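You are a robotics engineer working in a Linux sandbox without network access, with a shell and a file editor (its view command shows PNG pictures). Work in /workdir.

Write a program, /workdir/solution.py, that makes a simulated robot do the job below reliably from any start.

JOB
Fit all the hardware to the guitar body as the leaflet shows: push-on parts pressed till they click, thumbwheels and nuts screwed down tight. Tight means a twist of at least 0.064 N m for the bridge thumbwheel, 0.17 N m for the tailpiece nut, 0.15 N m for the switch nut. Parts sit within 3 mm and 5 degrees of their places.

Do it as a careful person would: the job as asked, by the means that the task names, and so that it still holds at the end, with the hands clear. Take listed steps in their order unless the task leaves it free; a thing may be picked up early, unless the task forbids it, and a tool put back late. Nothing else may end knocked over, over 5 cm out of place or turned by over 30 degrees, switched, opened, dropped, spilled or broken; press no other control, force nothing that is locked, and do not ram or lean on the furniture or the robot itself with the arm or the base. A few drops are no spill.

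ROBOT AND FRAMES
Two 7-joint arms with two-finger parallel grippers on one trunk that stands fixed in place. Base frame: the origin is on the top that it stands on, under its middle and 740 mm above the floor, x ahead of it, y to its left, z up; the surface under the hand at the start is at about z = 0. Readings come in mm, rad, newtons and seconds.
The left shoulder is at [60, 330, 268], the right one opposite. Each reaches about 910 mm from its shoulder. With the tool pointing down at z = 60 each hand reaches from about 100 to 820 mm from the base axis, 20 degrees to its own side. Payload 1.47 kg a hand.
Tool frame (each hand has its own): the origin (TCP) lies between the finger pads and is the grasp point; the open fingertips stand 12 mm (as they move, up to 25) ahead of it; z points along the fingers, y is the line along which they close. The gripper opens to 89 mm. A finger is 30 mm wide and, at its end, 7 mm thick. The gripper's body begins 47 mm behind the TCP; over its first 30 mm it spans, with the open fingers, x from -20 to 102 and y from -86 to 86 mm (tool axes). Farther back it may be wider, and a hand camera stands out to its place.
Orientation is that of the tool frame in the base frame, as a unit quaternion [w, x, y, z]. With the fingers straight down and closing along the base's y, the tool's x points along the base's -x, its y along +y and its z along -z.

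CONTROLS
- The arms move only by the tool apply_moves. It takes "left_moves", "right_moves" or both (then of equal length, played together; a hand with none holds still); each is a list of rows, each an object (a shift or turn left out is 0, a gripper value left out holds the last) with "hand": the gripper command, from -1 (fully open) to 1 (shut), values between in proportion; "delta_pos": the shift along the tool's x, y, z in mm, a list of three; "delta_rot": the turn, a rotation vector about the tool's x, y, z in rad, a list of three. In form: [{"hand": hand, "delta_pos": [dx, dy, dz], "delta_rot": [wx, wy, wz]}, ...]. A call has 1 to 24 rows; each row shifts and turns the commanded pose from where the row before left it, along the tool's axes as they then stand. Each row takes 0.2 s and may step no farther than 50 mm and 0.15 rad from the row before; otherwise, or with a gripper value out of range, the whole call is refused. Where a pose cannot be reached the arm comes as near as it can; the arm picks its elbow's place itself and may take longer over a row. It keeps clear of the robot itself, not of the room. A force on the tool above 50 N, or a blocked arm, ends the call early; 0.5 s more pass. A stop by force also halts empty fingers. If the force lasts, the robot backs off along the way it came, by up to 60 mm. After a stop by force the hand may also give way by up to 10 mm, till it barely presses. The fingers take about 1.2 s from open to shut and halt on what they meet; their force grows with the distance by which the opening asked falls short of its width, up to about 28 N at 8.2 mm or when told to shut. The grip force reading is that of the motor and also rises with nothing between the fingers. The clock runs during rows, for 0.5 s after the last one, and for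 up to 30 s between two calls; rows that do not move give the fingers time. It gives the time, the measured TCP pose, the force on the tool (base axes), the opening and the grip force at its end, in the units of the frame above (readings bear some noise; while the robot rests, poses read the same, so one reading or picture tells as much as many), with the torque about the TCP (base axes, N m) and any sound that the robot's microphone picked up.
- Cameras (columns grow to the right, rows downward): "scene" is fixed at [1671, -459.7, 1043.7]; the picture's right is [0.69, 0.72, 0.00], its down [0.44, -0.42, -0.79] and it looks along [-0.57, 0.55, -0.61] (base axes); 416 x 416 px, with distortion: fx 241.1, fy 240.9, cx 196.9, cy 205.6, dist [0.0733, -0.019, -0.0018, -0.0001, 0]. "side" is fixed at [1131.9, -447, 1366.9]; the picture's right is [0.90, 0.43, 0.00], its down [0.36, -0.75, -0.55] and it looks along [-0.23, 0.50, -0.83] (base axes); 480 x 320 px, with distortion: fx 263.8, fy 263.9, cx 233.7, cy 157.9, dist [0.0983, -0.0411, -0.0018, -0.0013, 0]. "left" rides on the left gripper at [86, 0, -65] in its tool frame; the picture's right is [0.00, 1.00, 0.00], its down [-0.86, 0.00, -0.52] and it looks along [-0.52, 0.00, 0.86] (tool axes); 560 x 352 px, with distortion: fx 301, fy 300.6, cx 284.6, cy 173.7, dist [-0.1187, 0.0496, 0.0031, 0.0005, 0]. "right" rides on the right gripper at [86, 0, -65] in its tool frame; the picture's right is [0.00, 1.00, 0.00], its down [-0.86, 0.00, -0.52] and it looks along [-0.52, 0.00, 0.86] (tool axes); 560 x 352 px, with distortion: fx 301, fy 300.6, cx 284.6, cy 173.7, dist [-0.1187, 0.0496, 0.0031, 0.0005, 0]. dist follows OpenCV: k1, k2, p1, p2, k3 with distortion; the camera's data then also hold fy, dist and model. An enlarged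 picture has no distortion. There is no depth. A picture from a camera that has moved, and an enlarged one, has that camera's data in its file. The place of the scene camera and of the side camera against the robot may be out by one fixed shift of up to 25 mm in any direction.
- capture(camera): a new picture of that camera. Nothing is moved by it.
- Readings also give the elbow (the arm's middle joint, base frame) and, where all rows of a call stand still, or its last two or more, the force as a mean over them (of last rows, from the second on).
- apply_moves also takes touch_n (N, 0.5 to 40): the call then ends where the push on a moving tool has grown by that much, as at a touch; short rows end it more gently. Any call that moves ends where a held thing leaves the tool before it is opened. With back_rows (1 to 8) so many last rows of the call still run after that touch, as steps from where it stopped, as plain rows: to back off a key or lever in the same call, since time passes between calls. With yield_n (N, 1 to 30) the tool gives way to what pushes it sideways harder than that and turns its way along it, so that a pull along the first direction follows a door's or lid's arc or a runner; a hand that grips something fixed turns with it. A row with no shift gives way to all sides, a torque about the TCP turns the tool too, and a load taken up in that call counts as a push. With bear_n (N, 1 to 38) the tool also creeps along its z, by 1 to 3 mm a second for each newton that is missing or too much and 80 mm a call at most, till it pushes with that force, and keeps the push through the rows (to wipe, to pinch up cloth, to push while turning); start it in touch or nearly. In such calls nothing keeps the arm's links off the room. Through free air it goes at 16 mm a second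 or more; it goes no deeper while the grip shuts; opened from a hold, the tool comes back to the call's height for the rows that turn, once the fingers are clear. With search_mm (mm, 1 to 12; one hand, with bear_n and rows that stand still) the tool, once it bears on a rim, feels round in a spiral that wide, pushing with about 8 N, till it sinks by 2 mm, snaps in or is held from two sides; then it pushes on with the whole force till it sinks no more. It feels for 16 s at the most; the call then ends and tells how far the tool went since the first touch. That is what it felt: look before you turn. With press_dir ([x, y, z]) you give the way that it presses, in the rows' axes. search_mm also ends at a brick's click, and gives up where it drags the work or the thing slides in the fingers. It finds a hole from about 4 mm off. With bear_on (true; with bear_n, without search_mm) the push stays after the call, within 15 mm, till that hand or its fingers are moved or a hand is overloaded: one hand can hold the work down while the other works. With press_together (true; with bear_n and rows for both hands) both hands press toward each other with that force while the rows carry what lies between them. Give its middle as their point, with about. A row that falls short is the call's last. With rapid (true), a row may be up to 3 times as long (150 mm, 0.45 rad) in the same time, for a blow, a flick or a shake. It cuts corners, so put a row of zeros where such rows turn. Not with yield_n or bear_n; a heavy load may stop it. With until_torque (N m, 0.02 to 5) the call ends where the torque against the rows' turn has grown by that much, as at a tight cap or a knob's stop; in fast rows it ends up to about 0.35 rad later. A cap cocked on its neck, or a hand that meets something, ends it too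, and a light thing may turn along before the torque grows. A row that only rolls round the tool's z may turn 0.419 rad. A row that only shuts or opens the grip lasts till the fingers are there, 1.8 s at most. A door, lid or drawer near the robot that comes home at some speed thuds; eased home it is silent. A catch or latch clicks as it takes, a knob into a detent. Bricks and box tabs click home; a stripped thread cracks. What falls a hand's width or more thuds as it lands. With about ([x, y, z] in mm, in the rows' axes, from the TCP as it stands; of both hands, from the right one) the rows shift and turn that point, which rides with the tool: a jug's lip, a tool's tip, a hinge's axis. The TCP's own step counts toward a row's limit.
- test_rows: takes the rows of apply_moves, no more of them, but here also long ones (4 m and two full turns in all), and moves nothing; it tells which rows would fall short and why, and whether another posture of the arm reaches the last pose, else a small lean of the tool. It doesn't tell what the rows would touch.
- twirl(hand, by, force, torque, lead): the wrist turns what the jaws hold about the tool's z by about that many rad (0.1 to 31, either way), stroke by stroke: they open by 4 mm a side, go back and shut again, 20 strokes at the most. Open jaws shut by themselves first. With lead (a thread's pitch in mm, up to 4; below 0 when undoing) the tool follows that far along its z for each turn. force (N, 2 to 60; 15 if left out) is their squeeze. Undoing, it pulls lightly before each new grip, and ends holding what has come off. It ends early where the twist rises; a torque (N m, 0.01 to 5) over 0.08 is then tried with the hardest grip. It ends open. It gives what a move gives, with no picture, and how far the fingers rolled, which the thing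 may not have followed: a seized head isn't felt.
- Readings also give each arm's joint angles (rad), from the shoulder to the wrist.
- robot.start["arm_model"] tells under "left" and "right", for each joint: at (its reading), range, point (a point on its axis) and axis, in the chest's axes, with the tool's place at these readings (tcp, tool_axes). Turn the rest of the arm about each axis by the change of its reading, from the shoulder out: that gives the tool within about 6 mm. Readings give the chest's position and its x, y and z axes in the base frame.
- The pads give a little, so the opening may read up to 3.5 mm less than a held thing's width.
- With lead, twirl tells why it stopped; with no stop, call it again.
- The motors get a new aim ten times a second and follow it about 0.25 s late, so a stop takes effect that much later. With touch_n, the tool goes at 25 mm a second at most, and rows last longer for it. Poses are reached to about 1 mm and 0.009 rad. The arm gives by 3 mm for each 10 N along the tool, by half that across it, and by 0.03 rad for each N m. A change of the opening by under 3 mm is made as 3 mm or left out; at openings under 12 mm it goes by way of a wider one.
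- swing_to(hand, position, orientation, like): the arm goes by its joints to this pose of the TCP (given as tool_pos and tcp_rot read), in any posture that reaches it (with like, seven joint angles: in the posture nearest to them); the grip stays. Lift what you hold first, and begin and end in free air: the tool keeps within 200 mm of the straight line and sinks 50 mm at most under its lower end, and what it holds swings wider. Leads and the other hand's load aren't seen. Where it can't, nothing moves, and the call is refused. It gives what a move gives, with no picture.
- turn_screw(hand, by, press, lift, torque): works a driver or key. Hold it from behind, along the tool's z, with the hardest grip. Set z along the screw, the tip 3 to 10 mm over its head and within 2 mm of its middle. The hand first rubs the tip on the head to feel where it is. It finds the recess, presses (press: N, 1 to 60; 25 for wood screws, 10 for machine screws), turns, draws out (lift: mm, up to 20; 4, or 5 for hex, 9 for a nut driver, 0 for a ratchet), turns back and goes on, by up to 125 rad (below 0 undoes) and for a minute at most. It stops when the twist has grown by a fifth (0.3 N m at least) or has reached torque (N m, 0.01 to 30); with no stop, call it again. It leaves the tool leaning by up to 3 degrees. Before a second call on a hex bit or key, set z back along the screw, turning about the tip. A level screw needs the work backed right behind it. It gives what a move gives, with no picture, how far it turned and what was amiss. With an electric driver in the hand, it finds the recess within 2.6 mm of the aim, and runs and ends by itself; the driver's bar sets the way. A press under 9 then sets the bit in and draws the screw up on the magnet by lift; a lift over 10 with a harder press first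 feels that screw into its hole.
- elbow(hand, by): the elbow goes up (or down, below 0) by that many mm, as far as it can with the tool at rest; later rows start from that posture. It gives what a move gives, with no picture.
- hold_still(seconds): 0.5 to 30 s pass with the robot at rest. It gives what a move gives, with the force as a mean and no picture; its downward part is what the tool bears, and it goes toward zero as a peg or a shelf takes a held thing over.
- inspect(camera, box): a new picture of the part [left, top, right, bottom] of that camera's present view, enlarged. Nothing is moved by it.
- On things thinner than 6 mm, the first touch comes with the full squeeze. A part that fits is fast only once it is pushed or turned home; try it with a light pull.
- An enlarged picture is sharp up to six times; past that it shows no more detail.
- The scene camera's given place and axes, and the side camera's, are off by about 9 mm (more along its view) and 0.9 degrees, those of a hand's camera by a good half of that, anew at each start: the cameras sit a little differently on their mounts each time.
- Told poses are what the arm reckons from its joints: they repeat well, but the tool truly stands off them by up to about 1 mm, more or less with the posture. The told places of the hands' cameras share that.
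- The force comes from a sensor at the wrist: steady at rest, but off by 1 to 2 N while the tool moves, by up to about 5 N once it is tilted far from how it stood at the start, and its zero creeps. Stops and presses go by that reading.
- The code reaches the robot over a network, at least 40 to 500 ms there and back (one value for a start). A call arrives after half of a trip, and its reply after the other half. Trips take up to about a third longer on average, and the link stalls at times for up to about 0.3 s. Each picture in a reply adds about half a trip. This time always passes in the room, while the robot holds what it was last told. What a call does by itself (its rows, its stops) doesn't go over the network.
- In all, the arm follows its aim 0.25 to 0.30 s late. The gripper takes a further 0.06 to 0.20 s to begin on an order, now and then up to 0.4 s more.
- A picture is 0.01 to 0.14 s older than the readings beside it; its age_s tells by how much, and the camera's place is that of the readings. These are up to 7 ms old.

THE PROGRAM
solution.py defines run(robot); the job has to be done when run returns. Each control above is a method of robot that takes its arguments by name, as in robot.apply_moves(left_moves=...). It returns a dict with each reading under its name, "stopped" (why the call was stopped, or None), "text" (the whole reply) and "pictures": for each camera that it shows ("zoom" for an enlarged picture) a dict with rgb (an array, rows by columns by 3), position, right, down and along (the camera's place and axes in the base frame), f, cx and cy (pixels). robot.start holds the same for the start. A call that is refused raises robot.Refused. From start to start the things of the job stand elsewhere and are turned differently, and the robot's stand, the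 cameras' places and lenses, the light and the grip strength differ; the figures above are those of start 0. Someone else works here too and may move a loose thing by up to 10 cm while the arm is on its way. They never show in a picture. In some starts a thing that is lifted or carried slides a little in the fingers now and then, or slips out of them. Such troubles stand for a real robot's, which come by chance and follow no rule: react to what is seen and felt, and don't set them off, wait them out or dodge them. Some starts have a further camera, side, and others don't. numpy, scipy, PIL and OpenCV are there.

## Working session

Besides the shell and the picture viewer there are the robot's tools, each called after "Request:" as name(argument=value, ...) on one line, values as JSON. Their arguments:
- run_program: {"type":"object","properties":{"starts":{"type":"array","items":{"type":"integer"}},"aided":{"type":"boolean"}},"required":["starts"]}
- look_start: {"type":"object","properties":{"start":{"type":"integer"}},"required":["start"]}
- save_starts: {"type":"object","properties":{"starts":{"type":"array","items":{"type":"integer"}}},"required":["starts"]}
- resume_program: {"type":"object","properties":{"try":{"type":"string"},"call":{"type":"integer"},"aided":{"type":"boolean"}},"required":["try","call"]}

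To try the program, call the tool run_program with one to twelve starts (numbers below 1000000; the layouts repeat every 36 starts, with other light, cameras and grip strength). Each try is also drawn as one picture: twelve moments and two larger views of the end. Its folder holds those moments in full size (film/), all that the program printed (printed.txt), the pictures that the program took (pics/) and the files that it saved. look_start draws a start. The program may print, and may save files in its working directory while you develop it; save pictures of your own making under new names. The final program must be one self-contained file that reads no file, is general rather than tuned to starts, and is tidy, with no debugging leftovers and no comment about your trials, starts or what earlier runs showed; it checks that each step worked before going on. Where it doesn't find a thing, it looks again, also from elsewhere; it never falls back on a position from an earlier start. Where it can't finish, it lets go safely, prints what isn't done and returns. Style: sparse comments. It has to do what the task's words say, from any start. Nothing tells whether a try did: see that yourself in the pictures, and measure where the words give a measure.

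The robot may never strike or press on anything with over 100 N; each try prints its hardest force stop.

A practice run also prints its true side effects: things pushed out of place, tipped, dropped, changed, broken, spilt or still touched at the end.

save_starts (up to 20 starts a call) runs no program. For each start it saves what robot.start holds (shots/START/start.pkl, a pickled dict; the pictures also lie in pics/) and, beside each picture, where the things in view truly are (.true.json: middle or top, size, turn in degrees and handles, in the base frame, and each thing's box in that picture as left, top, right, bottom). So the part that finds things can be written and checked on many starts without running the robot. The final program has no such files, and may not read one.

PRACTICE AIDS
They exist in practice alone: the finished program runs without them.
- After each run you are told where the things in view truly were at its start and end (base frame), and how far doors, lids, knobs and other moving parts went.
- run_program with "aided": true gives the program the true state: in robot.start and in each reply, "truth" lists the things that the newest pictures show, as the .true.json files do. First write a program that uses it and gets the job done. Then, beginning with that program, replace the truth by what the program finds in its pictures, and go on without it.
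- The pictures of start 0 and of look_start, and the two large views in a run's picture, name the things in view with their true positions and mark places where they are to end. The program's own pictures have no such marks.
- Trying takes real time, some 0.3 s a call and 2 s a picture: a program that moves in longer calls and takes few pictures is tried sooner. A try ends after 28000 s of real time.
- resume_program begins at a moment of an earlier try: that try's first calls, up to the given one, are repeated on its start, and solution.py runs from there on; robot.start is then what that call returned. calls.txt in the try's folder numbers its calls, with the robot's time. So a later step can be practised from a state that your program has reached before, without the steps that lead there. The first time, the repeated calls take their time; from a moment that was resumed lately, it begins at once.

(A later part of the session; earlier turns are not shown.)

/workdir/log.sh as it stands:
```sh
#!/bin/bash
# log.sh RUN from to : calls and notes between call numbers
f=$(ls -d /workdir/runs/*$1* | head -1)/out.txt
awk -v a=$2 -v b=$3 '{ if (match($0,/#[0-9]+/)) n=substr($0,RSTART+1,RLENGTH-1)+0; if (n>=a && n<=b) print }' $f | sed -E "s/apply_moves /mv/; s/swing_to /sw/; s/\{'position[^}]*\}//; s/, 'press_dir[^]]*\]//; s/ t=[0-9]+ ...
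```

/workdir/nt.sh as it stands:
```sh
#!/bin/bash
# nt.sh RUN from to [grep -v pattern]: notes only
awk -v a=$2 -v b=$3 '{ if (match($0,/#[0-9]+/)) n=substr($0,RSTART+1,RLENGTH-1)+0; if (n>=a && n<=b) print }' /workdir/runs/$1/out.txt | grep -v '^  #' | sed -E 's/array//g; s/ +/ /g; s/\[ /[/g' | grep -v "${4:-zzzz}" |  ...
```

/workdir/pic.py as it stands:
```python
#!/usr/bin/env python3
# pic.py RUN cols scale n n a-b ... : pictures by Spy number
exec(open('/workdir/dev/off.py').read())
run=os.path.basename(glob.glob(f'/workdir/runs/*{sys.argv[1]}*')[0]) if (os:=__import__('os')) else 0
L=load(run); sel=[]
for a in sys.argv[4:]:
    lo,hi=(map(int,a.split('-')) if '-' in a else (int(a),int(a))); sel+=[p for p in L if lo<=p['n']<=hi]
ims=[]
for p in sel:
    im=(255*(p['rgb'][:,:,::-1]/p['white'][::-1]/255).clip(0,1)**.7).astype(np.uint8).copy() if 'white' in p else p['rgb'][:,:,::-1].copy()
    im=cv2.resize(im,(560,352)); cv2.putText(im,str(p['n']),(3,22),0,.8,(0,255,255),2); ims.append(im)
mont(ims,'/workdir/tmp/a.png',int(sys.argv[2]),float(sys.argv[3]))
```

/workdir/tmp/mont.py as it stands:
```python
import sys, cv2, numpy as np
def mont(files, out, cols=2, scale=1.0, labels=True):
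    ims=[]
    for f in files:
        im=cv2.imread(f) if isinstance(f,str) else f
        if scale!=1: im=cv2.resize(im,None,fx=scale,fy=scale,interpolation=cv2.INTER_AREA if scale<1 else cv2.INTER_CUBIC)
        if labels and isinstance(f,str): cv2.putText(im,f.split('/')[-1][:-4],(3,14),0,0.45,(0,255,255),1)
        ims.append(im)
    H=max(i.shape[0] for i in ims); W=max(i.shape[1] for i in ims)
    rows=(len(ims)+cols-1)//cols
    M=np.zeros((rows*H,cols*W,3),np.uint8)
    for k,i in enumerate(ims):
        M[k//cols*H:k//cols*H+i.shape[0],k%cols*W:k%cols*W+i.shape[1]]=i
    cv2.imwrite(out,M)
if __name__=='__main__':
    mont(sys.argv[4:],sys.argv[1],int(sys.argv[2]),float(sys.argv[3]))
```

```bash
cd /workdir && cat src/30_models.py src/40_finding.py src/90_run.py dev/spy.py dev/main.py dev/off.py
```

```text
# ---------------------------------------------------------------- the guitar and its hardware (mm)

TOP = 42.
BODY = curve([176, 35.3, 164.4, 37.1, 157.9, 43.3, 159.4, 51.3, 166.4, 59.2, 184.4, 66, 200.5, 75, 208.7, 83.4,
              207, 93.3, 196.6, 105.7, 180.1, 116.2, 159.1, 124.5, 136.4, 127.2, 110, 125.1, 83.6, 119.2, 60.5, 111.5,
              37.4, 109.1, 17.6, 111.2, -2.2, 117.5, -22.1, 127.9, -45, 139.3, -71.5, 147.6, -101.2, 151.7,
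              -129.1, 147.2, -151.8, 137.1, -171.6, 120.3, -188.2, 95.9, -200.3, 68.1, -206.8, 36.8, -209.3, 3.7,
              -210.1, -32.7, -205.9, -64.1, -197.6, -90.7, -183.3, -116.2, -161.9, -136.7, -138.3, -150.2,
              -114.4, -153.8, -88, -150.1, -65.2, -142.4, -45.8, -131.4, -25.7, -120.2, -2.2, -113.2, 20.9, -111.6,
              44, -113.6, 66.9, -118.7, 93.4, -122.8, 119.9, -122.4, 142.8, -119.3, 156.9, -113, 165, -104.7,
              166.7, -95.4, 160.1, -88.1, 147.9, -76.5, 137.9, -66.7, 133.6, -58.4, 136.4, -49.1, 143, -40.8,
              151.2, -36.7, 162.8, -35.5, 176, -35.7], 420, closed=False)
PLATE = curve([-43.9, 20.7, -49.9, 20, -54.7, 16.4, -59, 12.7, -59.7, 7.4, -57.4, 1.2, -52.6, -3.7, -47.6, -6.3,
               -29.5, -12.9, -9, -19.5, 10.4, -25.1, 26.2, -29.5, 39.8, -31.9, 51.6, -32.3, 64, -31.3, 72.9, -28.8,
               76.9, -25.3, 79, -19.7, 78.8, -14.1, 76.1, -6.3, 70.4, 2.8, 62.8, 11.9, 57, 16.7, 50.1, 19.5,
               42.1, 20.7], 80, closed=False)
CAVITIES, POTS = (-26, 68), ((-158, -82), (-132, -121), (-100, -87), (-72, -122))
SWITCH = (128, 90)
GUITAR = Shape(
    [lathe((2.35, 43), (2.35, 61.7), (1.45, 63.1), at=(-76, v)) for v in (37, -37)]
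    + [lathe((2.9, 43), (2.9, 63.5), (1.8, 65.2), at=(-124, v)) for v in (41, -41)]
    + [lathe((3, 44), (3, 54.3), (2, 55.8), at=pot) for pot in POTS]
    + [lathe((2.5, 50), (2.5, 55.6), (1.6, 57), at=(u, -78)) for u in (12, 92)]
    + [lathe((5.5, 44), (5.5, 52), at=SWITCH), lathe((3.6, 52), (3.6, 58), at=SWITCH),
       lathe((2, 58), (2, 68.8), (1.27, 70), at=SWITCH)],
    [raised(oblong(w, h, at=(u, 0)), z) for u in CAVITIES for w, h, z in ((40.5, 72, 41.55), (6.8, 20.8, 26.4))]
    + [raised(circle(1.85, (u, v), 8), 26.4) for u in (120, 162) for v in (18, -18)],
    [raised(BODY, 40.73)], step=2.)


def bores(r, height, *places):
    """The two mouths of holes that go right through."""
    return [raised(circle(r, (x, 0))[::way], z) for x in places for z, way in ((height, 1), (0, -1))]


def row(length, y, z):
    return np.array([[x, y, z] for x in np.linspace(-length / 2, length / 2, 9)])


class Kind:
    """A sort of part. Its frame has the origin under its middle, z up and x along its length.

    The fingers close across `width` with their tips at the height `hold`; `skin` is where its colour shows."""

    def __init__(self, name, colour, solids, loops, skin, width, hold, period=0.):
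        self.name, self.colour, self.skin, self.width, self.hold, self.period = name, colour, skin, width, hold, period
        self.shape = Shape(solids, loops, step=2. if period else 1.)
        self.points = np.concatenate(solids)
        self.planes = faces(self.points)
        self.base, self.height = solids[0][:, 2].max(), self.points[:, 2].max()
        self.radius = np.linalg.norm(self.points[:, :2], axis=1).max()
        self.middle = self.height / 2 * Z
        self.rolls = (0, math.pi / 2) + (math.pi,) * (name in ('tailpiece nut', 'black knob', 'orange knob', 'switch tip'))

    def resting(self, roll):
        """Its pose on a level top when rolled about its x."""
        R = turn(roll * X)
        return Pose([0, -(R @ self.middle)[1], -(self.points @ R[2]).min()], R)

    def bottom(self, pose):
        return pose(self.points)[:, 2].min()

    def likeness(self, views, pose):
        """How well the colour at that place suits it, from 0 to 1."""
        def seen_in(view):
            r, g, b = view.colours(pose(self.skin)).T + 4
            tint = np.array([np.median(r + g + b) / 3 / view.grey, np.percentile(g / r, 25), np.median((g - b) / r)])
            return math.exp(-(((tint - tint.clip(*np.transpose(self.colour))) / [0.15, 0.07, 0.08]) ** 2).sum())

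        # Glare and reflections spoil single views; but glare also makes black look like cream.
        return (np.mean if self.colour is CREAM else max)([seen_in(view) for view in views])


def rim(r, z):
    return raised(circle(r + 0.01), z + 0.01)


def knob(name, colour):
    return Kind(name, colour, [lathe((10.95, 0), (11, 15.1), (10.85, 15.5), (10.5, 15.8), (7.4, 17.5), (3.9, 18.6), (0.3, 19))],
                [rim(3.3, 0)[::-1]], np.r_[rim(7.5, 13), rim(4, 15)], 22.7, 3.6)


def pickup(name, colour):
    bobbins = [prism(oblong(70, 18.7, 9.35, (0, y)), 21, 27.3) for y in (9.5, -9.5)]
    poles = [raised(circle(2.55, (x, y), 8), 27.4) for x in range(-25, 26, 10) for y in (9.45, -9.45)]
    return Kind(name, colour, [prism(oblong(68, 36), 0, 21)] + bobbins, poles,
                np.concatenate([row(50, y, 27) for y in (-15.5, -3.5, 3.5, 15.5)]), 38.1, 18, math.pi)


# Colours, as bounds on the lightness against the surroundings, on green / red and on (green - blue) / red.
BLACK, DARK = [(0, .45), (.65, 9), (-9, .25)], [(0, 1.), (.65, 9), (-9, .13)]
CREAM, CHROME = [(1.2, 9), (.8, 9), (-9, .25)], [(.6, 9), (.75, 9), (-9, .15)]
BRASS, ORANGE = [(.5, 9), (.68, 9), (-9, 9)], [(.3, 9), (.42, .62), (.3, 9)]
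RED, MAROON, ANY = [(0, 9), (0, .4), (-9, .2)], [(0, 9), (0, .75), (-9, .12)], [(-9, 9)] * 3

WHEEL = Kind('thumbwheel', BRASS, [lathe((11.1, 0), (10.75, 7.5))], bores(2.8, 7.5, 0), rim(7, 7.4), 22.5, 2)
NUT = Kind('tailpiece nut', CHROME, [lathe((11.05, 0), (11.2, 9.9), (9, 13.1), (4.6, 15.2), (0.3, 16))],
           [rim(9, 13.1), rim(3.3, 0)[::-1]], np.r_[rim(7, 13), rim(4, 14)], 22.7, 2.5)
COLLAR = Kind('switch nut', DARK, [lathe((12.15, 0), (12.2, 7.9))], bores(6.05, 7.9, 0), rim(9, 7.8), 24.3, 2.3)
WASHER = Kind('switch washer', CREAM, [lathe((17.4, 0), (17.4, 2))], bores(6.1, 2, 0), rim(13, 2), 34.8, -3)
TIP = Kind('switch tip', RED, [lathe((5.3, 0), (6.2, 2.7), (6.2, 15.2), (4.45, 19.1), (0.3, 19.4))],
           [rim(2.4, 0)[::-1]], np.r_[rim(2.5, 7), rim(2.5, 13)], 12.2, 8)
HOLDER = Kind('holder', DARK, [lathe((9.9, 0), (9.9, 4.3))], bores(6.5, 4.3, 0), rim(8.2, 4), 20, 1)
TAILPIECE = Kind('tailpiece', DARK, [prism(oblong(103.1, 18.4, 8.8), 0, 13.3)], bores(4.1, 13.3, -41, 41),
                 row(64, 0, 12), 18.7, 3.6, math.pi)
BRIDGE = Kind('bridge', ANY, [prism(oblong(89.3, 13.6, 5.3), 0, 10.2), prism(oblong(60.3, 6.5), 10.2, 14.6)],
              bores(3.1, 10.2, -37, 37) + [raised(oblong(61, 9.3), 10.21)], row(60, 0, 6), 13.9, 3, math.pi)
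RING = Kind('pickup ring', CREAM, [prism(oblong(91.7, 49.9, 3.3), 0, 7.75)],
            [raised(oblong(71.4, 39.5), 7.75), raised(oblong(71.4, 39.5)[::-1], 0)],
            raised(oblong(82, 44.7, 4), 7.5), 49.9, 2, math.pi)
GUARD = Kind('pickguard', MAROON, [prism(PLATE, 0, 3.7)], bores(3.15, 3.7, -40, 40),
             np.r_[row(90, 10, 3), row(60, -6, 3) + 20 * X], 53, -5, 2 * math.pi)
BLACK_KNOB, ORANGE_KNOB = knob('black knob', BLACK), knob('orange knob', ORANGE)
BLACK_PICKUP, CREAM_PICKUP = pickup('black pickup', DARK), pickup('cream pickup', CREAM)
LOOKALIKES = ((WHEEL, NUT, COLLAR, BLACK_KNOB, ORANGE_KNOB, HOLDER), (TAILPIECE, BRIDGE), (BLACK_PICKUP, CREAM_PICKUP))
LARGE = (TAILPIECE, BRIDGE, RING, GUARD, BLACK_PICKUP, CREAM_PICKUP)


class Seat:
    """A part's place on the guitar, and the heights of its underside where it meets its post,
    where it comes to rest on it and where it is home."""

    def __init__(self, kind, at, meets, rests, home, torque=0., clicks=False):
        self.kind, self.meets, self.rests, self.home, self.torque, self.clicks = kind, meets, rests, home, torque, clicks
        self.pose = flat(*at, home, math.pi / 2 if kind.period == math.pi else 0)


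LEAFLET = ([Seat(WHEEL, (-76, v), 63.1, 45.7, 42.6, torque=0.09) for v in (37, -37)]
           + [Seat(TAILPIECE, (-124, 0), 65.2, 42.4, 42.4)]
           + [Seat(NUT, (-124, v), 65.2, 60.3, 55.5, torque=0.22) for v in (41, -41)]
           + [Seat(BRIDGE, (-76, 0), 63.1, 51.2, 51.2)]
           + [Seat(kind, (u, 0), TOP, 27.5, 26.3, clicks=True) for kind, u in zip((CREAM_PICKUP, BLACK_PICKUP), CAVITIES)]
           + [Seat(RING, (u, 0), 53.6, 43.3, 41.9, clicks=True) for u in CAVITIES]
           + [Seat(GUARD, (52, -78), 57, 52, 50, clicks=True), Seat(WASHER, SWITCH, 70, 53, 42.2),
              Seat(COLLAR, SWITCH, 70, 50.4, 44.3, torque=0.2), Seat(TIP, SWITCH, 70, 67, 60.3, clicks=True)]
           + [Seat(kind, pot, 55.8, 47, 44.6, clicks=True) for kind, pot in zip([BLACK_KNOB] * 2 + [ORANGE_KNOB] * 2, POTS)])


# ---------------------------------------------------------------- finding things

BENCH_LEVELS = (0, 8, 18)  # the table, the boards and their pegs
GUITAR_LEVELS = (26, TOP, 50)  # the cavities' floors, the top and the parts on it


def rough_guitar(views):
    """Where the guitar's outline best encloses what is blue-green in the views."""
    cell, votes, best = 4., [], (-1.,)
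    x, y = np.meshgrid(np.arange(200, 860, cell), np.arange(-500, 500, cell))
    grid = np.dstack([x, y, np.full_like(x, TOP)])
    for view in views:
        seen = view.shows(grid.reshape(-1, 3)).reshape(x.shape)
        r, g, b = np.moveaxis(view.colours(grid) + 10, -1, 0)
        teal = np.log((g + b) / r)
        low, high = np.percentile(teal[seen], [30, 97])
        votes.append(seen * np.clip(4 * (teal - low) / (high - low) - 1.5, -1, 1))
    votes = np.mean(votes, 0).astype(np.float32)
    for yaw in np.arange(0, 2 * math.pi, 0.05):
        outline = flat(0, 0, 0, yaw)(raised(BODY, 0))[:, :2] / cell + 60
        mask = cv2.fillPoly(np.zeros((121, 121), np.float32), [outline.round().astype(np.int32)], 1)
        score = cv2.filter2D(votes, -1, 2 * mask - cv2.dilate(mask, np.ones((13, 13))), borderType=cv2.BORDER_CONSTANT)
        best = max(best, (score.max(), x.flat[score.argmax()], y.flat[score.argmax()], 0., yaw))
    return flat(*best[1:])


def calibrate(hand, centre):
    """Finds how the camera truly sits on the hand, from the guitar seen all round and from the fingers.

    Returns the guitar's pose, or None if the pictures don't show it."""
    def mount(x):
        pose = Pose().nudged(x)
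        return Pose(pose.p, pose.R * [1, 1, 1 - x[6] / 100])

    views, ends, outward = [], [], hand.azimuth(centre) + math.pi
    hand.white = np.ones(3)
    for spin, pitch, away in ((-2.4, 0, 300), (-1.2, 0, 270), (0, 0.45, 340), (2.4, 0.15, 280), (1.2, 0.3, 240)):
        hand.travel(hand.facing(centre, down(outward + spin, pitch), away))
        views.append(hand.look())
    guess = rough_guitar(views)
    sights = [(v, GUITAR, lambda x, v=v, i=i: (guess.nudged(x[:6] + x[13 + 6 * i:19 + 6 * i]), v.told @ mount(x[6:])))
              for i, v in enumerate(views)]
    spread = [15, 15, 0, 0, 0, 5] + [8, 8, 8, 1.5, 1.5, 1.5]
    x, support = fit(sights, np.zeros(43), spread + [0] * 31, (24, 16, 10, 6, 3))
    if support.mean() < 0.6:
        return None
    hand.mount = mount(x[6:])
    hand.travel(hand.eased(Pose(guess([0, -35, 220]), down(outward, 0.3))))
    for width in (20, 45, 89):
        hand.open_to(width)
        shape = finger_ends(hand.width)
        view = hand.zoom(hand.pose(shape.P))
        ends.append((view, shape, lambda x, v=view, tool=hand.pose: (tool, v.told @ mount(x[6:]))))
        view.covers = []
    x, _ = fit(sights + ends, x, spread + [1] + [0.5, 0.5, 0.5, 0.1, 0.1, 0.1] * 5, (16, 10, 5, 3, 3))
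    hand.mount, guitar = mount(x[6:]), guess.nudged(x[:6])
    beside = guitar(raised(BODY[np.abs(BODY[:, 0]) < 130] * [1, 1.25], 0))
    grey = np.concatenate([v.colours(beside[v.shows(beside)]) for v in views if v.shows(beside).any()]) + 1
    hand.white = np.median(grey / grey.mean(1, keepdims=True), 0)
    return guitar


class Chart:
    """A picture laid out on one level, with its edges sorted into eight directions."""

    CELL = 1.25

    def __init__(self, view, centre, half, z):
        self.view, self.z = view, z
        n = math.ceil(half / self.CELL)
        steps = np.arange(-n, n + 1) * self.CELL
        self.corner = np.array(centre[:2]) + steps[0]
        self.grid = np.stack([*np.meshgrid(steps + centre[0], steps + centre[1]), np.full((len(steps),) * 2, z)], -1)
        self.seen = view.shows(self.grid.reshape(-1, 3)).reshape(self.grid.shape[:2])
        smooth = cv2.GaussianBlur(view.rgb, (0, 0), max(0.3, 0.4 * view.scale(np.r_[centre[:2], z])))
        rgb = view.pixels(view.project(self.grid), smooth)
        light = np.sqrt(rgb.mean(2) / 100 + 0.25)
        gx, gy = cv2.Sobel(rgb, -1, 1, 0) / 4, cv2.Sobel(rgb, -1, 0, 1) / 4
        xx, yy, xy = (gx * gx).sum(2), (gy * gy).sum(2), (gx * gy).sum(2)
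        self.edges = (xx + yy) / (xx + yy + (20 * light) ** 2) * self.seen
        across = np.arctan2(2 * xy, xx - yy) / 2
        self.layers = np.array([cv2.GaussianBlur(self.edges * (np.cos(across - k * math.pi / 8) ** 8 - 0.27) / 0.73,
                                                 (0, 0), 0.8) for k in range(8)], np.float32)

    def cast(self, points):
        """The cells in which these points appear."""
        eye = self.view.camera.p
        return ((eye + (points - eye) * (self.z - eye[2]) / (points[..., 2:] - eye[2]))[..., :2] - self.corner) / self.CELL

    def match(self, shape, pose, reach):
        """How well the shape's edges match for each shift of up to `reach` cells."""
        index = shape.visible(pose.inverse()(self.view.camera.p))
        weight = np.cumsum(shape.weight[index])
        index = index[np.searchsorted(weight, (np.arange(64) + 0.5) / 64 * weight[-1])]
        at = self.cast(pose(shape.P[index]))
        dx, dy = (self.cast(pose(shape.P[index] + 0.1 * shape.T[index])) - at).T
        layer = np.round(np.arctan2(dx, -dy) / math.pi * 8).astype(int) % 8
        windows = np.lib.stride_tricks.sliding_window_view(self.layers, (2 * reach + 1,) * 2, (1, 2))
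        j, i = (at.round().astype(int) - reach).clip(0, windows.shape[1] - 1).T
        return windows[layer, i, j].mean(0)


def matches(kind, view, centre, radius, rolls=(0,), count=3):
    """The poses round `centre`, on its level, in which the part's edges show best, with their scores."""
    chart = Chart(view, centre, radius + kind.radius + kind.height + 5, centre[2] + kind.height / 2)
    reach, found = math.ceil(radius / Chart.CELL), []
    for roll in rolls:
        rest = kind.resting(roll)
        period = 2 * math.pi if abs(math.sin(roll)) > 0.5 else kind.period
        yaws = np.linspace(0, period, max(1, math.ceil(period * max(kind.radius, 14) / 4.5)), endpoint=False)
        scores = np.array([chart.match(kind.shape, flat(*centre, yaw) @ rest, reach) for yaw in yaws])
        best = scores.max(0)
        i, j = np.nonzero((best == ndimage.maximum_filter(best, 11)) & (best > 0.2))
        for k in np.argsort(-best[i, j])[:count]:
            shift = np.array([j[k] - reach, i[k] - reach, 0]) * Chart.CELL
            found.append((best[i[k], j[k]], flat(*(centre + shift), yaws[scores[:, i[k], j[k]].argmax()]) @ rest))
    return sorted(found, key=lambda f: -f[0])


def candidates(kind, view, centre, radius, rolls):
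    """Likely poses of the part round `centre`, each with its merit by shape and colour."""
    found = []
    for _, pose in matches(kind, view, centre, radius, rolls):
        pose, support = align(kind.shape, [view], pose, [3, 3, 5, 0, 0, 0 if is_round(kind, pose) else 5], (6, 4, 3))
        support *= math.sqrt(view.share(kind.shape, pose))
        found.append((support * (0.3 + 0.7 * kind.likeness([view], pose)), pose))
    return sorted(found, key=lambda f: -f[0])


class Patch:
    """A square of one level in a picture, and what seems to lie there."""

    def __init__(self, view, centre):
        self.view, self.centre, self.found = view, centre, {}

    def candidates(self, kind, rolls=(0,)):
        if (kind, rolls) not in self.found:
            self.found[kind, rolls] = candidates(kind, self.view, self.centre, 58, rolls)
        return self.found[kind, rolls]


def sightings(kind, patches, rolls):
    """Spots where the part may lie, with their merits; these are less where it is a piece of a larger part."""
    large = [(merit, patch.view, pose.inverse(), other.planes) for other in LARGE if other.radius > 1.3 * kind.radius
             for patch in patches for merit, pose in patch.candidates(other) if merit > 0.65]
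    for patch in patches:
        eye = patch.view.camera.p
        for merit, pose in patch.candidates(kind, rolls):
            middle = pose(kind.middle)
            piece = any(better > merit + 0.03 and view is patch.view and hidden(back([2 * middle - eye]), back(eye), planes)[0]
                        for better, view, back, planes in large)
            yield merit - 0.3 * piece - 0.1 * (not upright(pose)), middle - kind.middle


def upright(pose):
    return pose.R[2, 2] > 0.8


def lying(pose):
    return abs(pose.R[2, 2]) < 0.8


def is_round(kind, pose):
    return not kind.period and not lying(pose)


def settle(kind, views, guess, levels):
    """The best fit in two views, for a guess from the first, whatever the part lies or leans on."""
    eye, middle, axes = views[0].camera.p, guess(kind.middle), turn(heading(guess.R[:, 0]) * Z)
    starts, spread = [(level, np.zeros(3)) for level in levels], [3, 3, 2, 0, 0, 0]
    if kind.period:
        broad = kind.width > 30
        starts += [(levels[0], way * lean) for way in (1, -1) for lean in [0.06 * i * Y for i in range(1, 6)] + [0.18 * X] * broad]
        spread[3:] = 6 * broad, 6, 6
    elif lying(guess):
        spread[3:] = 3, 0, 15
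    elif not upright(guess):
        starts += [(level, lean) for level in levels for lean in raised(circle(0.27, n=5), 0)]
        spread[3:] = 10, 10, 0
    if lying(guess):
        starts += [(level, math.pi * Z) for level in levels]
    fits = []
    for level, spin in starts:
        R = turn(axes @ spin) @ guess.R
        z = level - ((kind.points - kind.middle) @ R[2]).min()
        at = eye + (middle - eye) * (z - eye[2]) / (middle - eye)[2]
        fits.append(align(kind.shape, views, Pose(at - R @ kind.middle, R), spread, axes=axes))
    pose, support = max(fits, key=lambda f: f[1] - 0.03 * (slant(f[0], guess) > 0.06))
    level = min(levels, key=lambda z: abs(z - kind.bottom(pose)))
    if slant(pose, guess) < (0.3 if lying(guess) and not kind.period else 0.06) and abs(level - kind.bottom(pose)) < 3.5:
        R = turn(np.cross(pose.R @ guess.R[2], Z)) @ pose.R
        pose = Pose(pose(kind.middle) - R @ kind.middle, R)
        pose, _ = align(kind.shape, views[1:], pose.shifted((level - kind.bottom(pose)) * Z), [3, 3, 0, 0, 0, spread[5]])
    return pose, support


def slant(a, b):
    """The angle between what points up in a part at two poses."""
    return math.acos(min(1., a.R[2] @ b.R[2]))


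def identify(kind, views, guess, levels):
    """The part's pose if both views bear it out, better than any of its lookalikes; else None."""
    def merit(kind, guess):
        pose, support = settle(kind, views, guess, levels)
        support *= math.sqrt(max(view.share(kind.shape, pose) for view in views))
        return support * (0.55 + 0.45 * kind.likeness(views, pose)), pose

    own, pose = merit(kind, guess)
    rivals = [k for group in LOOKALIKES if kind in group and not lying(guess) for k in group if k is not kind]
    others = [merit(k, flat(*guess(kind.middle) - k.middle, heading(guess.R[:, 0])))[0] for k in rivals]
    note('identify', kind.name, round(own, 2), np.round(others, 2), pose(kind.middle), 'tilt', round(slant(pose, Pose()), 2))
    return pose if own > max([0.56] + others) else None


def run(robot):
    job = Job(robot)
    try:
        job.work(LEAFLET)
    except (Lost, Trouble, robot.Refused) as trouble:
        print(f'Stopping: {trouble}.')
        job.recover()
    for hand in job.hands:
        hand.park()
    left = job.doubts + [f'{seat.kind.name} not fitted' for seat in LEAFLET if seat not in job.fitted]
    print('Not done: ' + '; '.join(left) + '.' if left else 'All the hardware is fitted.')


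# ---- dev logging
import pickle, re
np.set_printoptions(precision=2, suppress=True, linewidth=200)
LOG = []
TAG = ['']
HANDS = {}
class Spy:
    def __init__(s, robot, verbose=True):
        CLOCK[0] = s
        s.robot, s.start, s.Refused, s.n, s.last, s.verbose = robot, robot.start, robot.Refused, 0, robot.start, verbose
    def __getattr__(s, name):
        f = getattr(s.robot, name)
        def call(**kw):
            r = f(**kw); s.n += 1
            if name in ('capture', 'inspect'):
                h = kw['camera']; p = dict(r['pictures'][h if name == 'capture' else 'zoom'])
                p['rgb'] = cv2.imencode('.jpg', p['rgb'], [1, 95])[1]
                p.update(n=s.n, hand=h, tag=TAG[0], truth=r.get('truth'), **{k: s.last.get(h + '_' + k) for k in ('tool_pos', 'tcp_rot', 'grip_width', 'joint angles')})
                if h in HANDS: p.update(mount=(HANDS[h].mount.p, HANDS[h].mount.R), white=HANDS[h].white)
                LOG.append(p)
            elif name != 'test_rows':
                s.last = r
                h = kw.get('hand') or ('left' if 'left_moves' in kw else 'right')
                opts = {k: v for k, v in kw.items() if not k.endswith('_moves') and k not in ('like', 'orientation', 'hand')}
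                extra = [l for l in r['text'].split('\n') if l.strip() and not re.match(r'(time|left_|right_|chest|left joints|right joints|stopped|strokes)', l)]
                if s.verbose: print(f"  #{s.n} t={r['time']:.0f} {name} {h[0]} {opts or ''} p={r[h+'_tool_pos']} F={r[h+'_wrist_force']} Mz={r[h+'_moment'][2]} w={r[h+'_grip_width']} g={r[h+'_grasp_force']} e={r[h+'_elbow'][2]:.0f}/{r[h+'_joint angles'][2]:.1f} {'STOP:'+re.sub(r'stopped in |[(].*?hand[)]: |; the commanded.*', '', r['stopped']).replace('the force on the tool changed by as much as was asked','touch') if r['stopped'] else ''} {extra or ''}")
            return r
        return call
def dump(): pickle.dump(LOG, open('log.pkl', 'wb'))
CLOCK = [None]
def note(*a):
    TAG[0] = str(a[0])
    print(f'#{CLOCK[0].n}', *a)
import builtins
_OUT = []
def print(*a):
    with open('out.txt', 'a') as f: builtins.print(*a, file=f)
    if a and isinstance(a[0], str) and a[0].startswith(('Trying', 'Stopping', 'Not done', 'All the', 'Traceback')): builtins.print(*a)

import traceback
_Job, _run = Job, run
class Job(_Job):
    def __init__(s, robot):
        _Job.__init__(s, robot); HANDS.update({h.name: h for h in s.hands})
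    def work(s, seats):
        _Job.work(s, [seats[i] for i in ONLY] if ONLY else seats)
def run(robot):
    spy = Spy(robot, VERBOSE)
    try: _run(spy)
    except Exception: print(traceback.format_exc())
    finally: dump()
import sys, glob, pickle, time; sys.path[:0]=['/workdir/dev','/workdir/tmp']
for f in sorted(glob.glob('/workdir/src/*.py')): exec(compile(open(f).read(),f,'exec'))
from viz import *
def load(run):
    L=pickle.load(open(glob.glob(f'/workdir/runs/{run}*/log.pkl')[0] if '_' not in run else f'/workdir/runs/{run}/log.pkl','rb'))
    L=[p for p in L if p['tcp_rot']]
    for p in L:
        p['rgb']=cv2.imdecode(p['rgb'],1)
        w,x,y,z=p['tcp_rot']; p['tool']=Pose(p['tool_pos'],Rotation.from_quat([x,y,z,w]).as_matrix())
    return L
def view(p,mount=None):
    return View(p,mount or Pose(*p['mount']),[(p['tool'], finger(side, p['grip_width']), 1.5) for side in (1,-1)],p.get('white',1.))
SURVEY=['016_start14']+[f'017_start{s}' for s in (4,9,13,22,27,65,108)]
def cal2(run,h):
    c=pickle.load(open('/workdir/tmp/cal2.pkl','rb'))[run,h]; return Pose(*c[:2]),Pose(*c[2:])
KINDS={'saddle bridge':BRIDGE,'tailpiece':TAILPIECE,'switch washer':WASHER,'black pickup':BLACK_PICKUP,'cream pickup':CREAM_PICKUP,'pickup ring':RING,'bridge thumbwheel':WHEEL,'tailpiece nut':NUT,'volume knob':ORANGE_KNOB,'tone knob':BLACK_KNOB,'switch nut':COLLAR,'switch tip':TIP,'pickguard':GUARD}
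def things(L):
    T=[]
    for p in L:
        t=p['truth'] or []
        for o in (t['things'] if isinstance(t,dict) else t):
            if not any(o['name']==q['name'] and distance(o['centre'],q['centre'])<5 for q in T): T.append(o)
    return T
PAIRS=['018_start63']+[f'019_start{s}' for s in (59,36,52,48,43,44)]
def small(p,c,lim=4.):
    v=view(p); s=lim/v.scale(np.array(c,float))
    if s>=1: return v
    q=dict(p); H,W=p['rgb'].shape[:2]; w,h=round(W*s),round(H*s); sx,sy=w/W,h/H
    q['rgb']=cv2.resize(p['rgb'],(w,h),interpolation=cv2.INTER_AREA); q['f']=p['f']*sx; q['fy']=p.get('fy',p['f'])*sy; q['cx']=(p['cx']+.5)*sx-.5; q['cy']=(p['cy']+.5)*sy-.5
    return view(q)
def note(*a): pass
```

```bash
cd /workdir && ./log.sh 022_start0 440 482; echo; ./log.sh 022_start58 396 425
```

```text
#440 identify bridge 0.35 [] [ 663.09 -307.48 14.8 ] tilt 1.57
#440 grip own 0.15 crowd 2.11 strain 0.08 roll 1.22
 #441 mvr p=[663.8,-309.8,114.9] F=[0.1,0.4,0.2] w=20.5 
 #442 mvr p=[642.0,-305.7,113.6] F=[0.5,0.3,0.2] w=20.5 
#443 identify bridge 0.46 [] [ 643.4 -307.39 24.8 ] tilt 1.57
#443 lead bridge [ 515.88 -295.66 32.44] 0.56
 #444 mvr p=[642.7,-305.8,164.7] F=[0.5,0.7,0.3] w=20.5 
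 #445 swr p=[464.8,-299.3,197.5] F=[0.4,0.2,0.2] w=20.5 
#446 above [(0.62,([ 516.,-302.,41.])),(0.41,([ 510.,-297.,33.])),(0.3,([ 529.,-279.,56.]))]
#446 grip own 0.0 crowd 0.0 strain 0.0 roll -0.11
 #447 mvr p=[465.2,-299.3,197.5] F=[0.3,0.3,0.4] w=20.5 
 #448 swr p=[516.2,-302.1,164.9] F=[0.1,0.6,0.6] w=20.5 
 #449 mvr p=[515.2,-301.7,114.6] F=[0.4,0.5,0.5] w=20.5 
#450 identify bridge 0.63 [] [ 512.85 -302.11 14.8 ] tilt 1.57
#450 grip own 0.0 crowd 0.0 strain 0.0 roll -0.11
 #451 mvr p=[514.9,-301.7,114.6] F=[0.5,0.4,0.5] w=20.5 
 #452 mvr p=[512.8,-304.0,114.6] F=[0.7,0.6,0.2] w=20.5 
 #453 mvr p=[512.9,-304.3,63.8] F=[-0.1,0.1,0.6] w=20.5 
 #454 mvr T p=[512.8,-304.4,42.5] F=[0.5,0.5,0.3] w=20.5 
 #455 mvr p=[512.7,-304.5,42.4] F=[0.5,0.5,0.4] w=0.0 g=22.4 
Trying again: the bridge was not gripped.
 #456 mvr p=[512.7,-304.6,42.3] F=[0.5,0.5,0.4] w=7.9 
 #457 mvr p=[513.0,-303.9,114.8] F=[0.3,0.3,0.1] w=7.9 
 #458 mvr p=[512.6,-303.7,163.9] F=[0.4,0.5,0.2] w=7.9 
 #459 swr p=[461.7,-305.2,172.3] F=[0.7,0.3,0.5] w=7.9 
#460 above [(0.67,([ 512.,-302.,21.])),(0.38,([ 515.,-298.,3.])),(0.3,([ 506.,-276.,-2.]))]
#460 grip own 0.15 crowd 0.0 strain 0.0 roll -0.11
 #461 mvr p=[461.8,-305.1,172.7] F=[0.6,0.1,0.4] w=20.0 
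 #462 swr p=[512.3,-302.3,165.0] F=[0.1,0.7,0.4] w=20.0 
 #463 mvr p=[512.2,-302.5,113.8] F=[0.6,0.9,0.2] w=20.0 
#464 identify bridge 0.61 [] [ 512.54 -302.18 18.92] tilt 1.57
#464 grip own 0.15 crowd 0.0 strain 0.0 roll -0.11
 #465 mvr p=[511.7,-302.2,114.3] F=[0.7,0.9,0.2] w=20.0 
 #466 mvr p=[501.9,-303.4,114.4] F=[0.2,0.3,0.5] w=20.0 
 #467 mvr p=[501.8,-304.4,52.9] F=[0.3,0.6,0.3] w=20.0 
 #468 mvr T p=[501.5,-303.9,40.2] F=[0.2,0.5,1.1] w=20.0 STOP:row 7 touch 
 #469 mvr p=[501.5,-303.8,40.2] F=[0.2,0.5,0.8] w=20.0 
Trying again: something is in the way of the fingers at the bridge.
 #470 mvr p=[501.6,-303.8,40.3] F=[0.5,0.4,0.3] w=26.8 
 #471 mvr p=[500.0,-303.6,113.7] F=[0.2,0.6,0.3] w=26.8 
 #472 mvr p=[500.7,-303.8,165.8] F=[0.5,0.4,0.2] w=26.8 
 #473 swr p=[461.3,-305.5,176.5] F=[0.4,0.1,0.6] w=26.8 
#474 above [(0.68,([ 512.,-302.,21.])),(0.37,([ 514.,-297.,12.])),(0.3,([ 500.,-276.,4.]))]
#474 grip own 0.15 crowd 0.0 strain 0.0 roll -0.11
 #475 mvr p=[461.3,-305.5,176.4] F=[0.4,0.1,0.6] w=20.0 
 #476 swr p=[512.8,-301.8,165.2] F=[0.3,0.5,0.3] w=20.0 
 #477 mvr p=[512.2,-302.0,113.7] F=[0.1,0.3,0.3] w=20.0 
#478 identify bridge 0.61 [] [ 512.66 -301.95 20.79] tilt 1.57
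#478 grip own 0.15 crowd 0.0 strain 0.0 roll -0.11
 #479 mvr p=[511.7,-302.0,114.4] F=[0.3,0.5,0.3] w=20.0 
 #480 mvr p=[500.9,-303.9,113.6] F=[0.3,0.0,0.0] w=20.0 
 #481 mvr p=[501.7,-303.4,54.0] F=[0.6,0.2,0.5] w=20.0 
 #482 mvr T p=[502.1,-303.4,33.2] F=[0.2,0.0,1.2] w=20.0 

 #396 mvr p=[557.8,-207.8,126.5] F=[0.1,0.1,-0.1] w=59.8 ['stops so far: 1,the hardest at 50 N']
#397 guitar [520.06 -83.32 -0.62] 88.39 support 0.82
#397 check proud [-0.08 0.02 -0.87] support 0.84 colour 1.0
#397 == bridge [-76. 0. 51.2]
#397 lead bridge [532.67 360.7 9.05] 0.68
 #398 mvr p=[557.2,-208.4,164.6] F=[-0.2,-0.3,-0.2] w=59.8 ['stops so far: 1,the hardest at 50 N']
 #399 swr p=[379.6,-429.9,260.3] F=[0.0,-0.3,0.0] w=59.8 ['stops so far: 1,the hardest at 50 N']
 #400 swl p=[481.9,357.5,174.3] F=[0.3,0.9,0.5] w=28.4 ['stops so far: 1,the hardest at 50 N']
#401 above [(0.69,([507.,364.,7.])),(0.68,([555.,364.,11.])),(0.65,([537.,361.,16.]))]
#401 grip own 0.6 crowd 0.75 strain 0.0 roll -0.08
 #402 mvl p=[482.0,357.5,174.3] F=[0.1,1.0,0.5] w=20.5 ['stops so far: 1,the hardest at 50 N']
 #403 swl p=[507.0,363.9,165.2] F=[0.2,0.6,0.2] w=20.5 ['stops so far: 1,the hardest at 50 N']
 #404 mvl p=[507.1,364.1,113.6] F=[0.5,0.7,0.3] w=20.5 ['stops so far: 1,the hardest at 50 N']
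#405 identify bridge 0.63 [] [510.98 363.67 24.8 ] tilt 1.57
#405 grip own 0.6 crowd 0.81 strain 0.0 roll -0.08
 #406 mvl p=[507.1,363.9,113.8] F=[0.5,0.6,0.3] w=20.5 ['stops so far: 1,the hardest at 50 N']
 #407 mvl p=[488.8,366.3,113.8] F=[0.2,0.4,0.0] w=20.5 ['stops so far: 1,the hardest at 50 N']
 #408 mvl p=[488.9,365.4,74.6] F=[0.1,0.7,0.2] w=20.5 ['stops so far: 1,the hardest at 50 N']
 #409 mvl T p=[489.0,366.1,51.1] F=[0.2,0.9,0.3] w=20.5 ['stops so far: 1,the hardest at 50 N']
 #410 mvl p=[489.1,366.3,52.3] F=[0.1,0.9,0.2] w=0.0 g=22.8 ['stops so far: 1,the hardest at 50 N']
Trying again: the bridge was not gripped.
 #411 mvl p=[489.1,366.4,52.2] F=[0.3,0.8,0.1] w=7.9 ['stops so far: 1,the hardest at 50 N']
 #412 mvl p=[488.4,366.1,113.5] F=[-0.1,0.6,-0.1] w=7.9 ['stops so far: 1,the hardest at 50 N']
 #413 mvl p=[488.4,366.3,165.2] F=[0.0,0.5,0.3] w=7.9 ['stops so far: 1,the hardest at 50 N']
 #414 swl p=[459.5,360.0,182.5] F=[0.3,0.5,0.5] w=7.9 ['stops so far: 1,the hardest at 50 N']
#415 above [(0.59,([532.,361.,24.])),(0.57,([520.,361.,22.])),(0.55,([509.,361.,28.]))]
#415 grip own 0.15 crowd 0.0 strain 0.0 roll -0.07
 #416 mvl p=[459.8,360.1,182.4] F=[0.4,0.4,0.6] w=20.2 ['stops so far: 1,the hardest at 50 N']
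 #417 swl p=[531.8,360.7,164.9] F=[0.2,0.6,0.0] w=20.2 ['stops so far: 1,the hardest at 50 N']
 #418 mvl p=[531.7,360.7,113.8] F=[0.3,0.7,0.1] w=20.2 ['stops so far: 1,the hardest at 50 N']
#419 identify bridge 0.7 [] [532.4 363.7 3.98] tilt 1.57
#419 grip own 0.15 crowd 0.02 strain 0.0 roll -0.07
 #420 mvl p=[531.5,360.8,114.0] F=[0.2,0.6,0.1] w=20.2 ['stops so far: 1,the hardest at 50 N']
 #421 mvl p=[542.9,365.6,114.1] F=[0.1,0.5,0.2] w=20.2 ['stops so far: 1,the hardest at 50 N']
 #422 mvl p=[544.0,366.2,51.7] F=[0.4,0.8,0.2] w=20.2 ['stops so far: 1,the hardest at 50 N']
 #423 mvl T p=[543.1,366.3,33.3] F=[0.6,0.6,0.4] w=20.2 STOP:row 8 touch ['stops so far: 1,the hardest at 50 N']
 #424 mvl p=[543.0,366.4,33.3] F=[0.6,0.5,0.4] w=20.2 ['stops so far: 1,the hardest at 50 N']
 #425 mvl p=[542.9,366.4,33.3] F=[0.4,0.6,0.2] w=0.0 g=22.7 ['stops so far: 1,the hardest at 50 N']
Trying again: the bridge was not gripped.
```

```bash
cd /workdir && ./nt.sh 022_start0 390 460 grip; echo; ./nt.sh 022_start58 396 490 grip; ./pic.py 022_start0 3 0.8 446 450 460 464 && cp tmp/a.png tmp/b.png && ./pic.py 022_start58 3 0.8 401 405 415 419
```

```text
#393 above [(0.85, ([453., -38., 50.])), (0.61, ([453., -38., 50.])), (0.48, ([454., -35., 43.]))]
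#397 identify tailpiece nut 0.82 [0.51 0.41 0.34 0.34 0.45] [453.73 -38.28 50. ] tilt 0.0
#406 held [-0.1 0.8 -0.51] 0.0 0.71 [-0.21 0.79 -0.41] 0.0 0.71
#406 guitar [532.89 -26.95 -0.47] 90.64 support 0.83
#409 probe [1.08 -3.85] off [0.43 4.27] proud 5.6
#411 probe [0. 0.] off [0.3 0.7] proud 1.4
#423 guitar [532.63 -26.54 -0.52] 90.69 support 0.88
#423 check proud [0.08 0.02 -0.24] support 0.84 colour 1.0
#423 == bridge [-76. 0. 51.2]
#423 lead bridge [337.48 299.12 -0.54] 0.71
#427 above [(0.8, ([333., 301., 2.])), (0.55, ([348., 291., 6.])), (0.51, ([348., 302., 6.]))]
#431 identify bridge 0.56 [] [338.24 301.2 24.8 ] tilt 1.57
#431 lead bridge [649.82 -298.95 -5.19] 0.57
#436 above [(0.48, ([664., -310., -6.])), (0.35, ([643., -306., -9.])), (0.28, ([624., -277., 0.]))]
#440 identify bridge 0.35 [] [663.09 -307.48 14.8 ] tilt 1.57
#443 identify bridge 0.46 [] [643.4 -307.39 24.8 ] tilt 1.57
#443 lead bridge [515.88 -295.66 32.44] 0.56
#446 above [(0.62, ([516., -302., 41.])), (0.41, ([510., -297., 33.])), (0.3, ([529., -279., 56.]))]
#450 identify bridge 0.63 [] [512.85 -302.11 14.8 ] tilt 1.57
#460 above [(0.67, ([512., -302., 21.])), (0.38, ([515., -298., 3.])), (0.3, ([506., -276., -2.]))]

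#397 guitar [520.06 -83.32 -0.62] 88.39 support 0.82
#397 check proud [-0.08 0.02 -0.87] support 0.84 colour 1.0
#397 == bridge [-76. 0. 51.2]
#397 lead bridge [532.67 360.7 9.05] 0.68
#401 above [(0.69, ([507., 364., 7.])), (0.68, ([555., 364., 11.])), (0.65, ([537., 361., 16.]))]
#405 identify bridge 0.63 [] [510.98 363.67 24.8 ] tilt 1.57
#415 above [(0.59, ([532., 361., 24.])), (0.57, ([520., 361., 22.])), (0.55, ([509., 361., 28.]))]
#419 identify bridge 0.7 [] [532.4 363.7 3.98] tilt 1.57
#431 above [(0.64, ([517., 364., -10.])), (0.63, ([510., 364., -5.])), (0.62, ([554., 364., -7.]))]
#435 identify bridge 0.6 [] [515.89 363.93 14.8 ] tilt 1.57
#445 above [(0.63, ([492., 364., 2.])), (0.62, ([540., 364., 2.])), (0.4, ([524., 364., 7.]))]
#449 identify bridge 0.58 [] [494.8 363.99 24.8 ] tilt 1.57
#459 above [(0.63, ([477., 364., 13.])), (0.61, ([487., 364., 15.])), (0.4, ([476., 364., 13.]))]
#463 identify bridge 0.67 [] [475.27 363.84 6.8 ] tilt 1.57
#473 above [(0.64, ([479., 363., -6.])), (0.64, ([451., 363., -3.])), (0.42, ([490., 364., 4.]))]
#477 identify bridge 0.6 [] [479.26 363.65 24.8 ] tilt 1.57
Stopping: the bridge could not be fitted.
Not done: bridge not fitted; cream pickup not fitted; black pickup not fitted; pickup ring not fitted; pickup ring not fitted; pickguard not
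```

View /workdir/tmp/b.png

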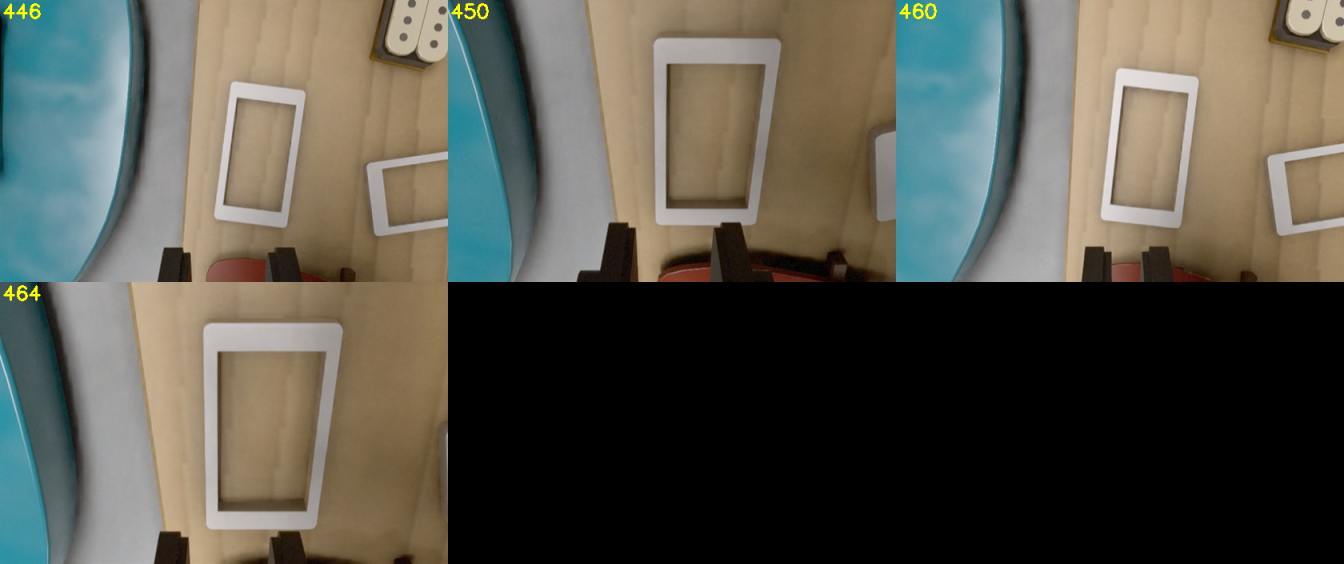

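View /workdir/tmp/a.png

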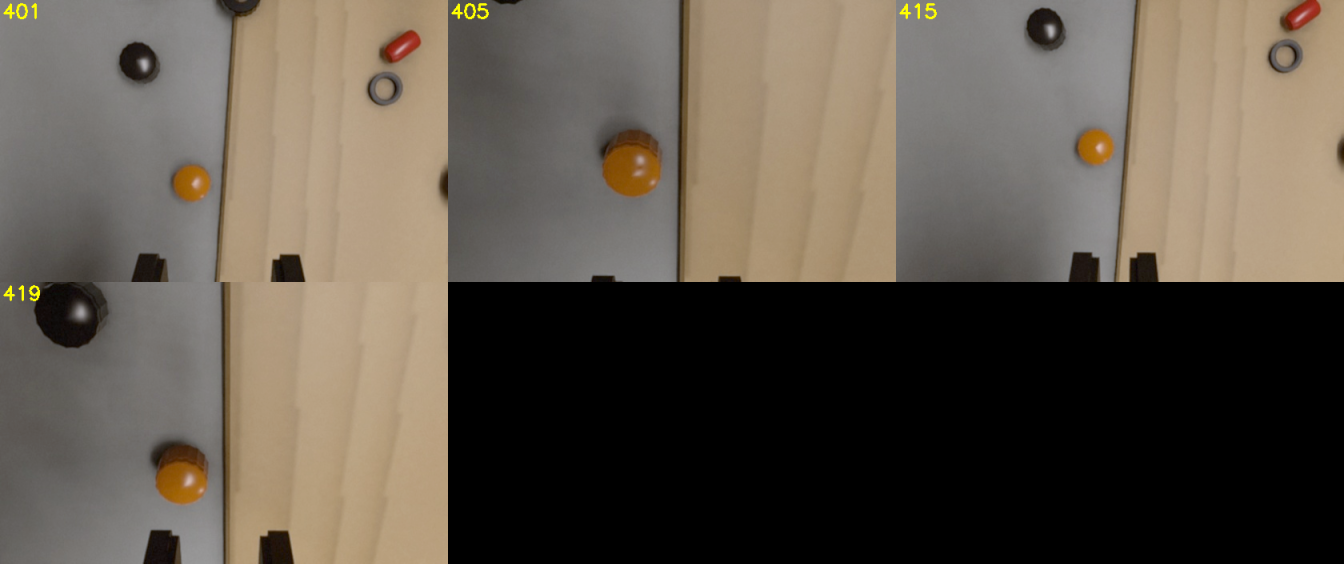

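```bash
cd /workdir && ./nt.sh 022_start45 0 2000 grip | grep -A14 '== bridge'; ./nt.sh 022_start45 0 2000 grip | grep 'identify bridge'; cat dev/viz.py
```

```text
#322 == bridge [-76. 0. 51.2]
#322 lead bridge [405.92 378.7 1.45] 0.84
#326 above [(0.95, ([406., 379., 6.])), (0.53, ([420., 367., 1.])), (0.49, ([426., 356., 7.]))]
#330 identify bridge 0.88 [] [405.82 378.83 6.8 ] tilt 1.57
#340 guitar [534.32 -74.81 -0.82] 84.25 support 0.79
#342 set down 42.682314648604375
#349 above [(0.73, ([538., -45., 48.])), (0.6, ([538., -43., 51.])), (0.51, ([540., -35., 57.]))]
#353 identify bridge 0.69 [0.23] [536.55 -45.49 49.3 ] tilt 0.0
#362 held [0.55 0.35 -0.98] -0.0 0.62 [1.79 0.31 -2.1 ] 0.01 0.64
#362 guitar [534.51 -75.08 0.48] 84.31 support 0.86
#365 probe [0. 0.] off [0.54 -0.34] proud 0.3
#372 pressed 9 heard False proud 1.0
#376 guitar [534.42 -75.06 0.49] 84.28 support 0.87
#376 check proud [0.12 0.28 0.19] support 0.75 colour 1.0
#376 == cream pickup [-26. 0. 26.3]
#330 identify bridge 0.88 [] [405.82 378.83 6.8 ] tilt 1.57
#353 identify bridge 0.69 [0.23] [536.55 -45.49 49.3 ] tilt 0.0
import sys, pickle, cv2, numpy as np, math
sys.path[:0]=['/workdir/tmp','/workdir/dev']
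from mont import mont
np.set_printoptions(precision=2,suppress=True,linewidth=200)
def draw(view,shape,pose,im=None,up=1,col=(0,255,0),gamma=1):
    if im is None:
        im=(255*(view.rgb[:,:,::-1]/255).clip(0,1)**gamma).astype(np.uint8)
        im=cv2.resize(im,None,fx=up,fy=up,interpolation=cv2.INTER_CUBIC) if up!=1 else im.copy()
    idx=shape.visible(pose.inverse()(view.camera.p)); P=pose(shape.P[idx]); P=P[view.shows(P)]
    for u in view.project(P):
        u=(u+.5)*up-.5
        x,y=int(round(u[0])),int(round(u[1])); im[max(y,0):y+1,max(x,0):x+1]=col
        if up>1: im[max(y,0):y+2,max(x,0):x+2]=col
    return im
```

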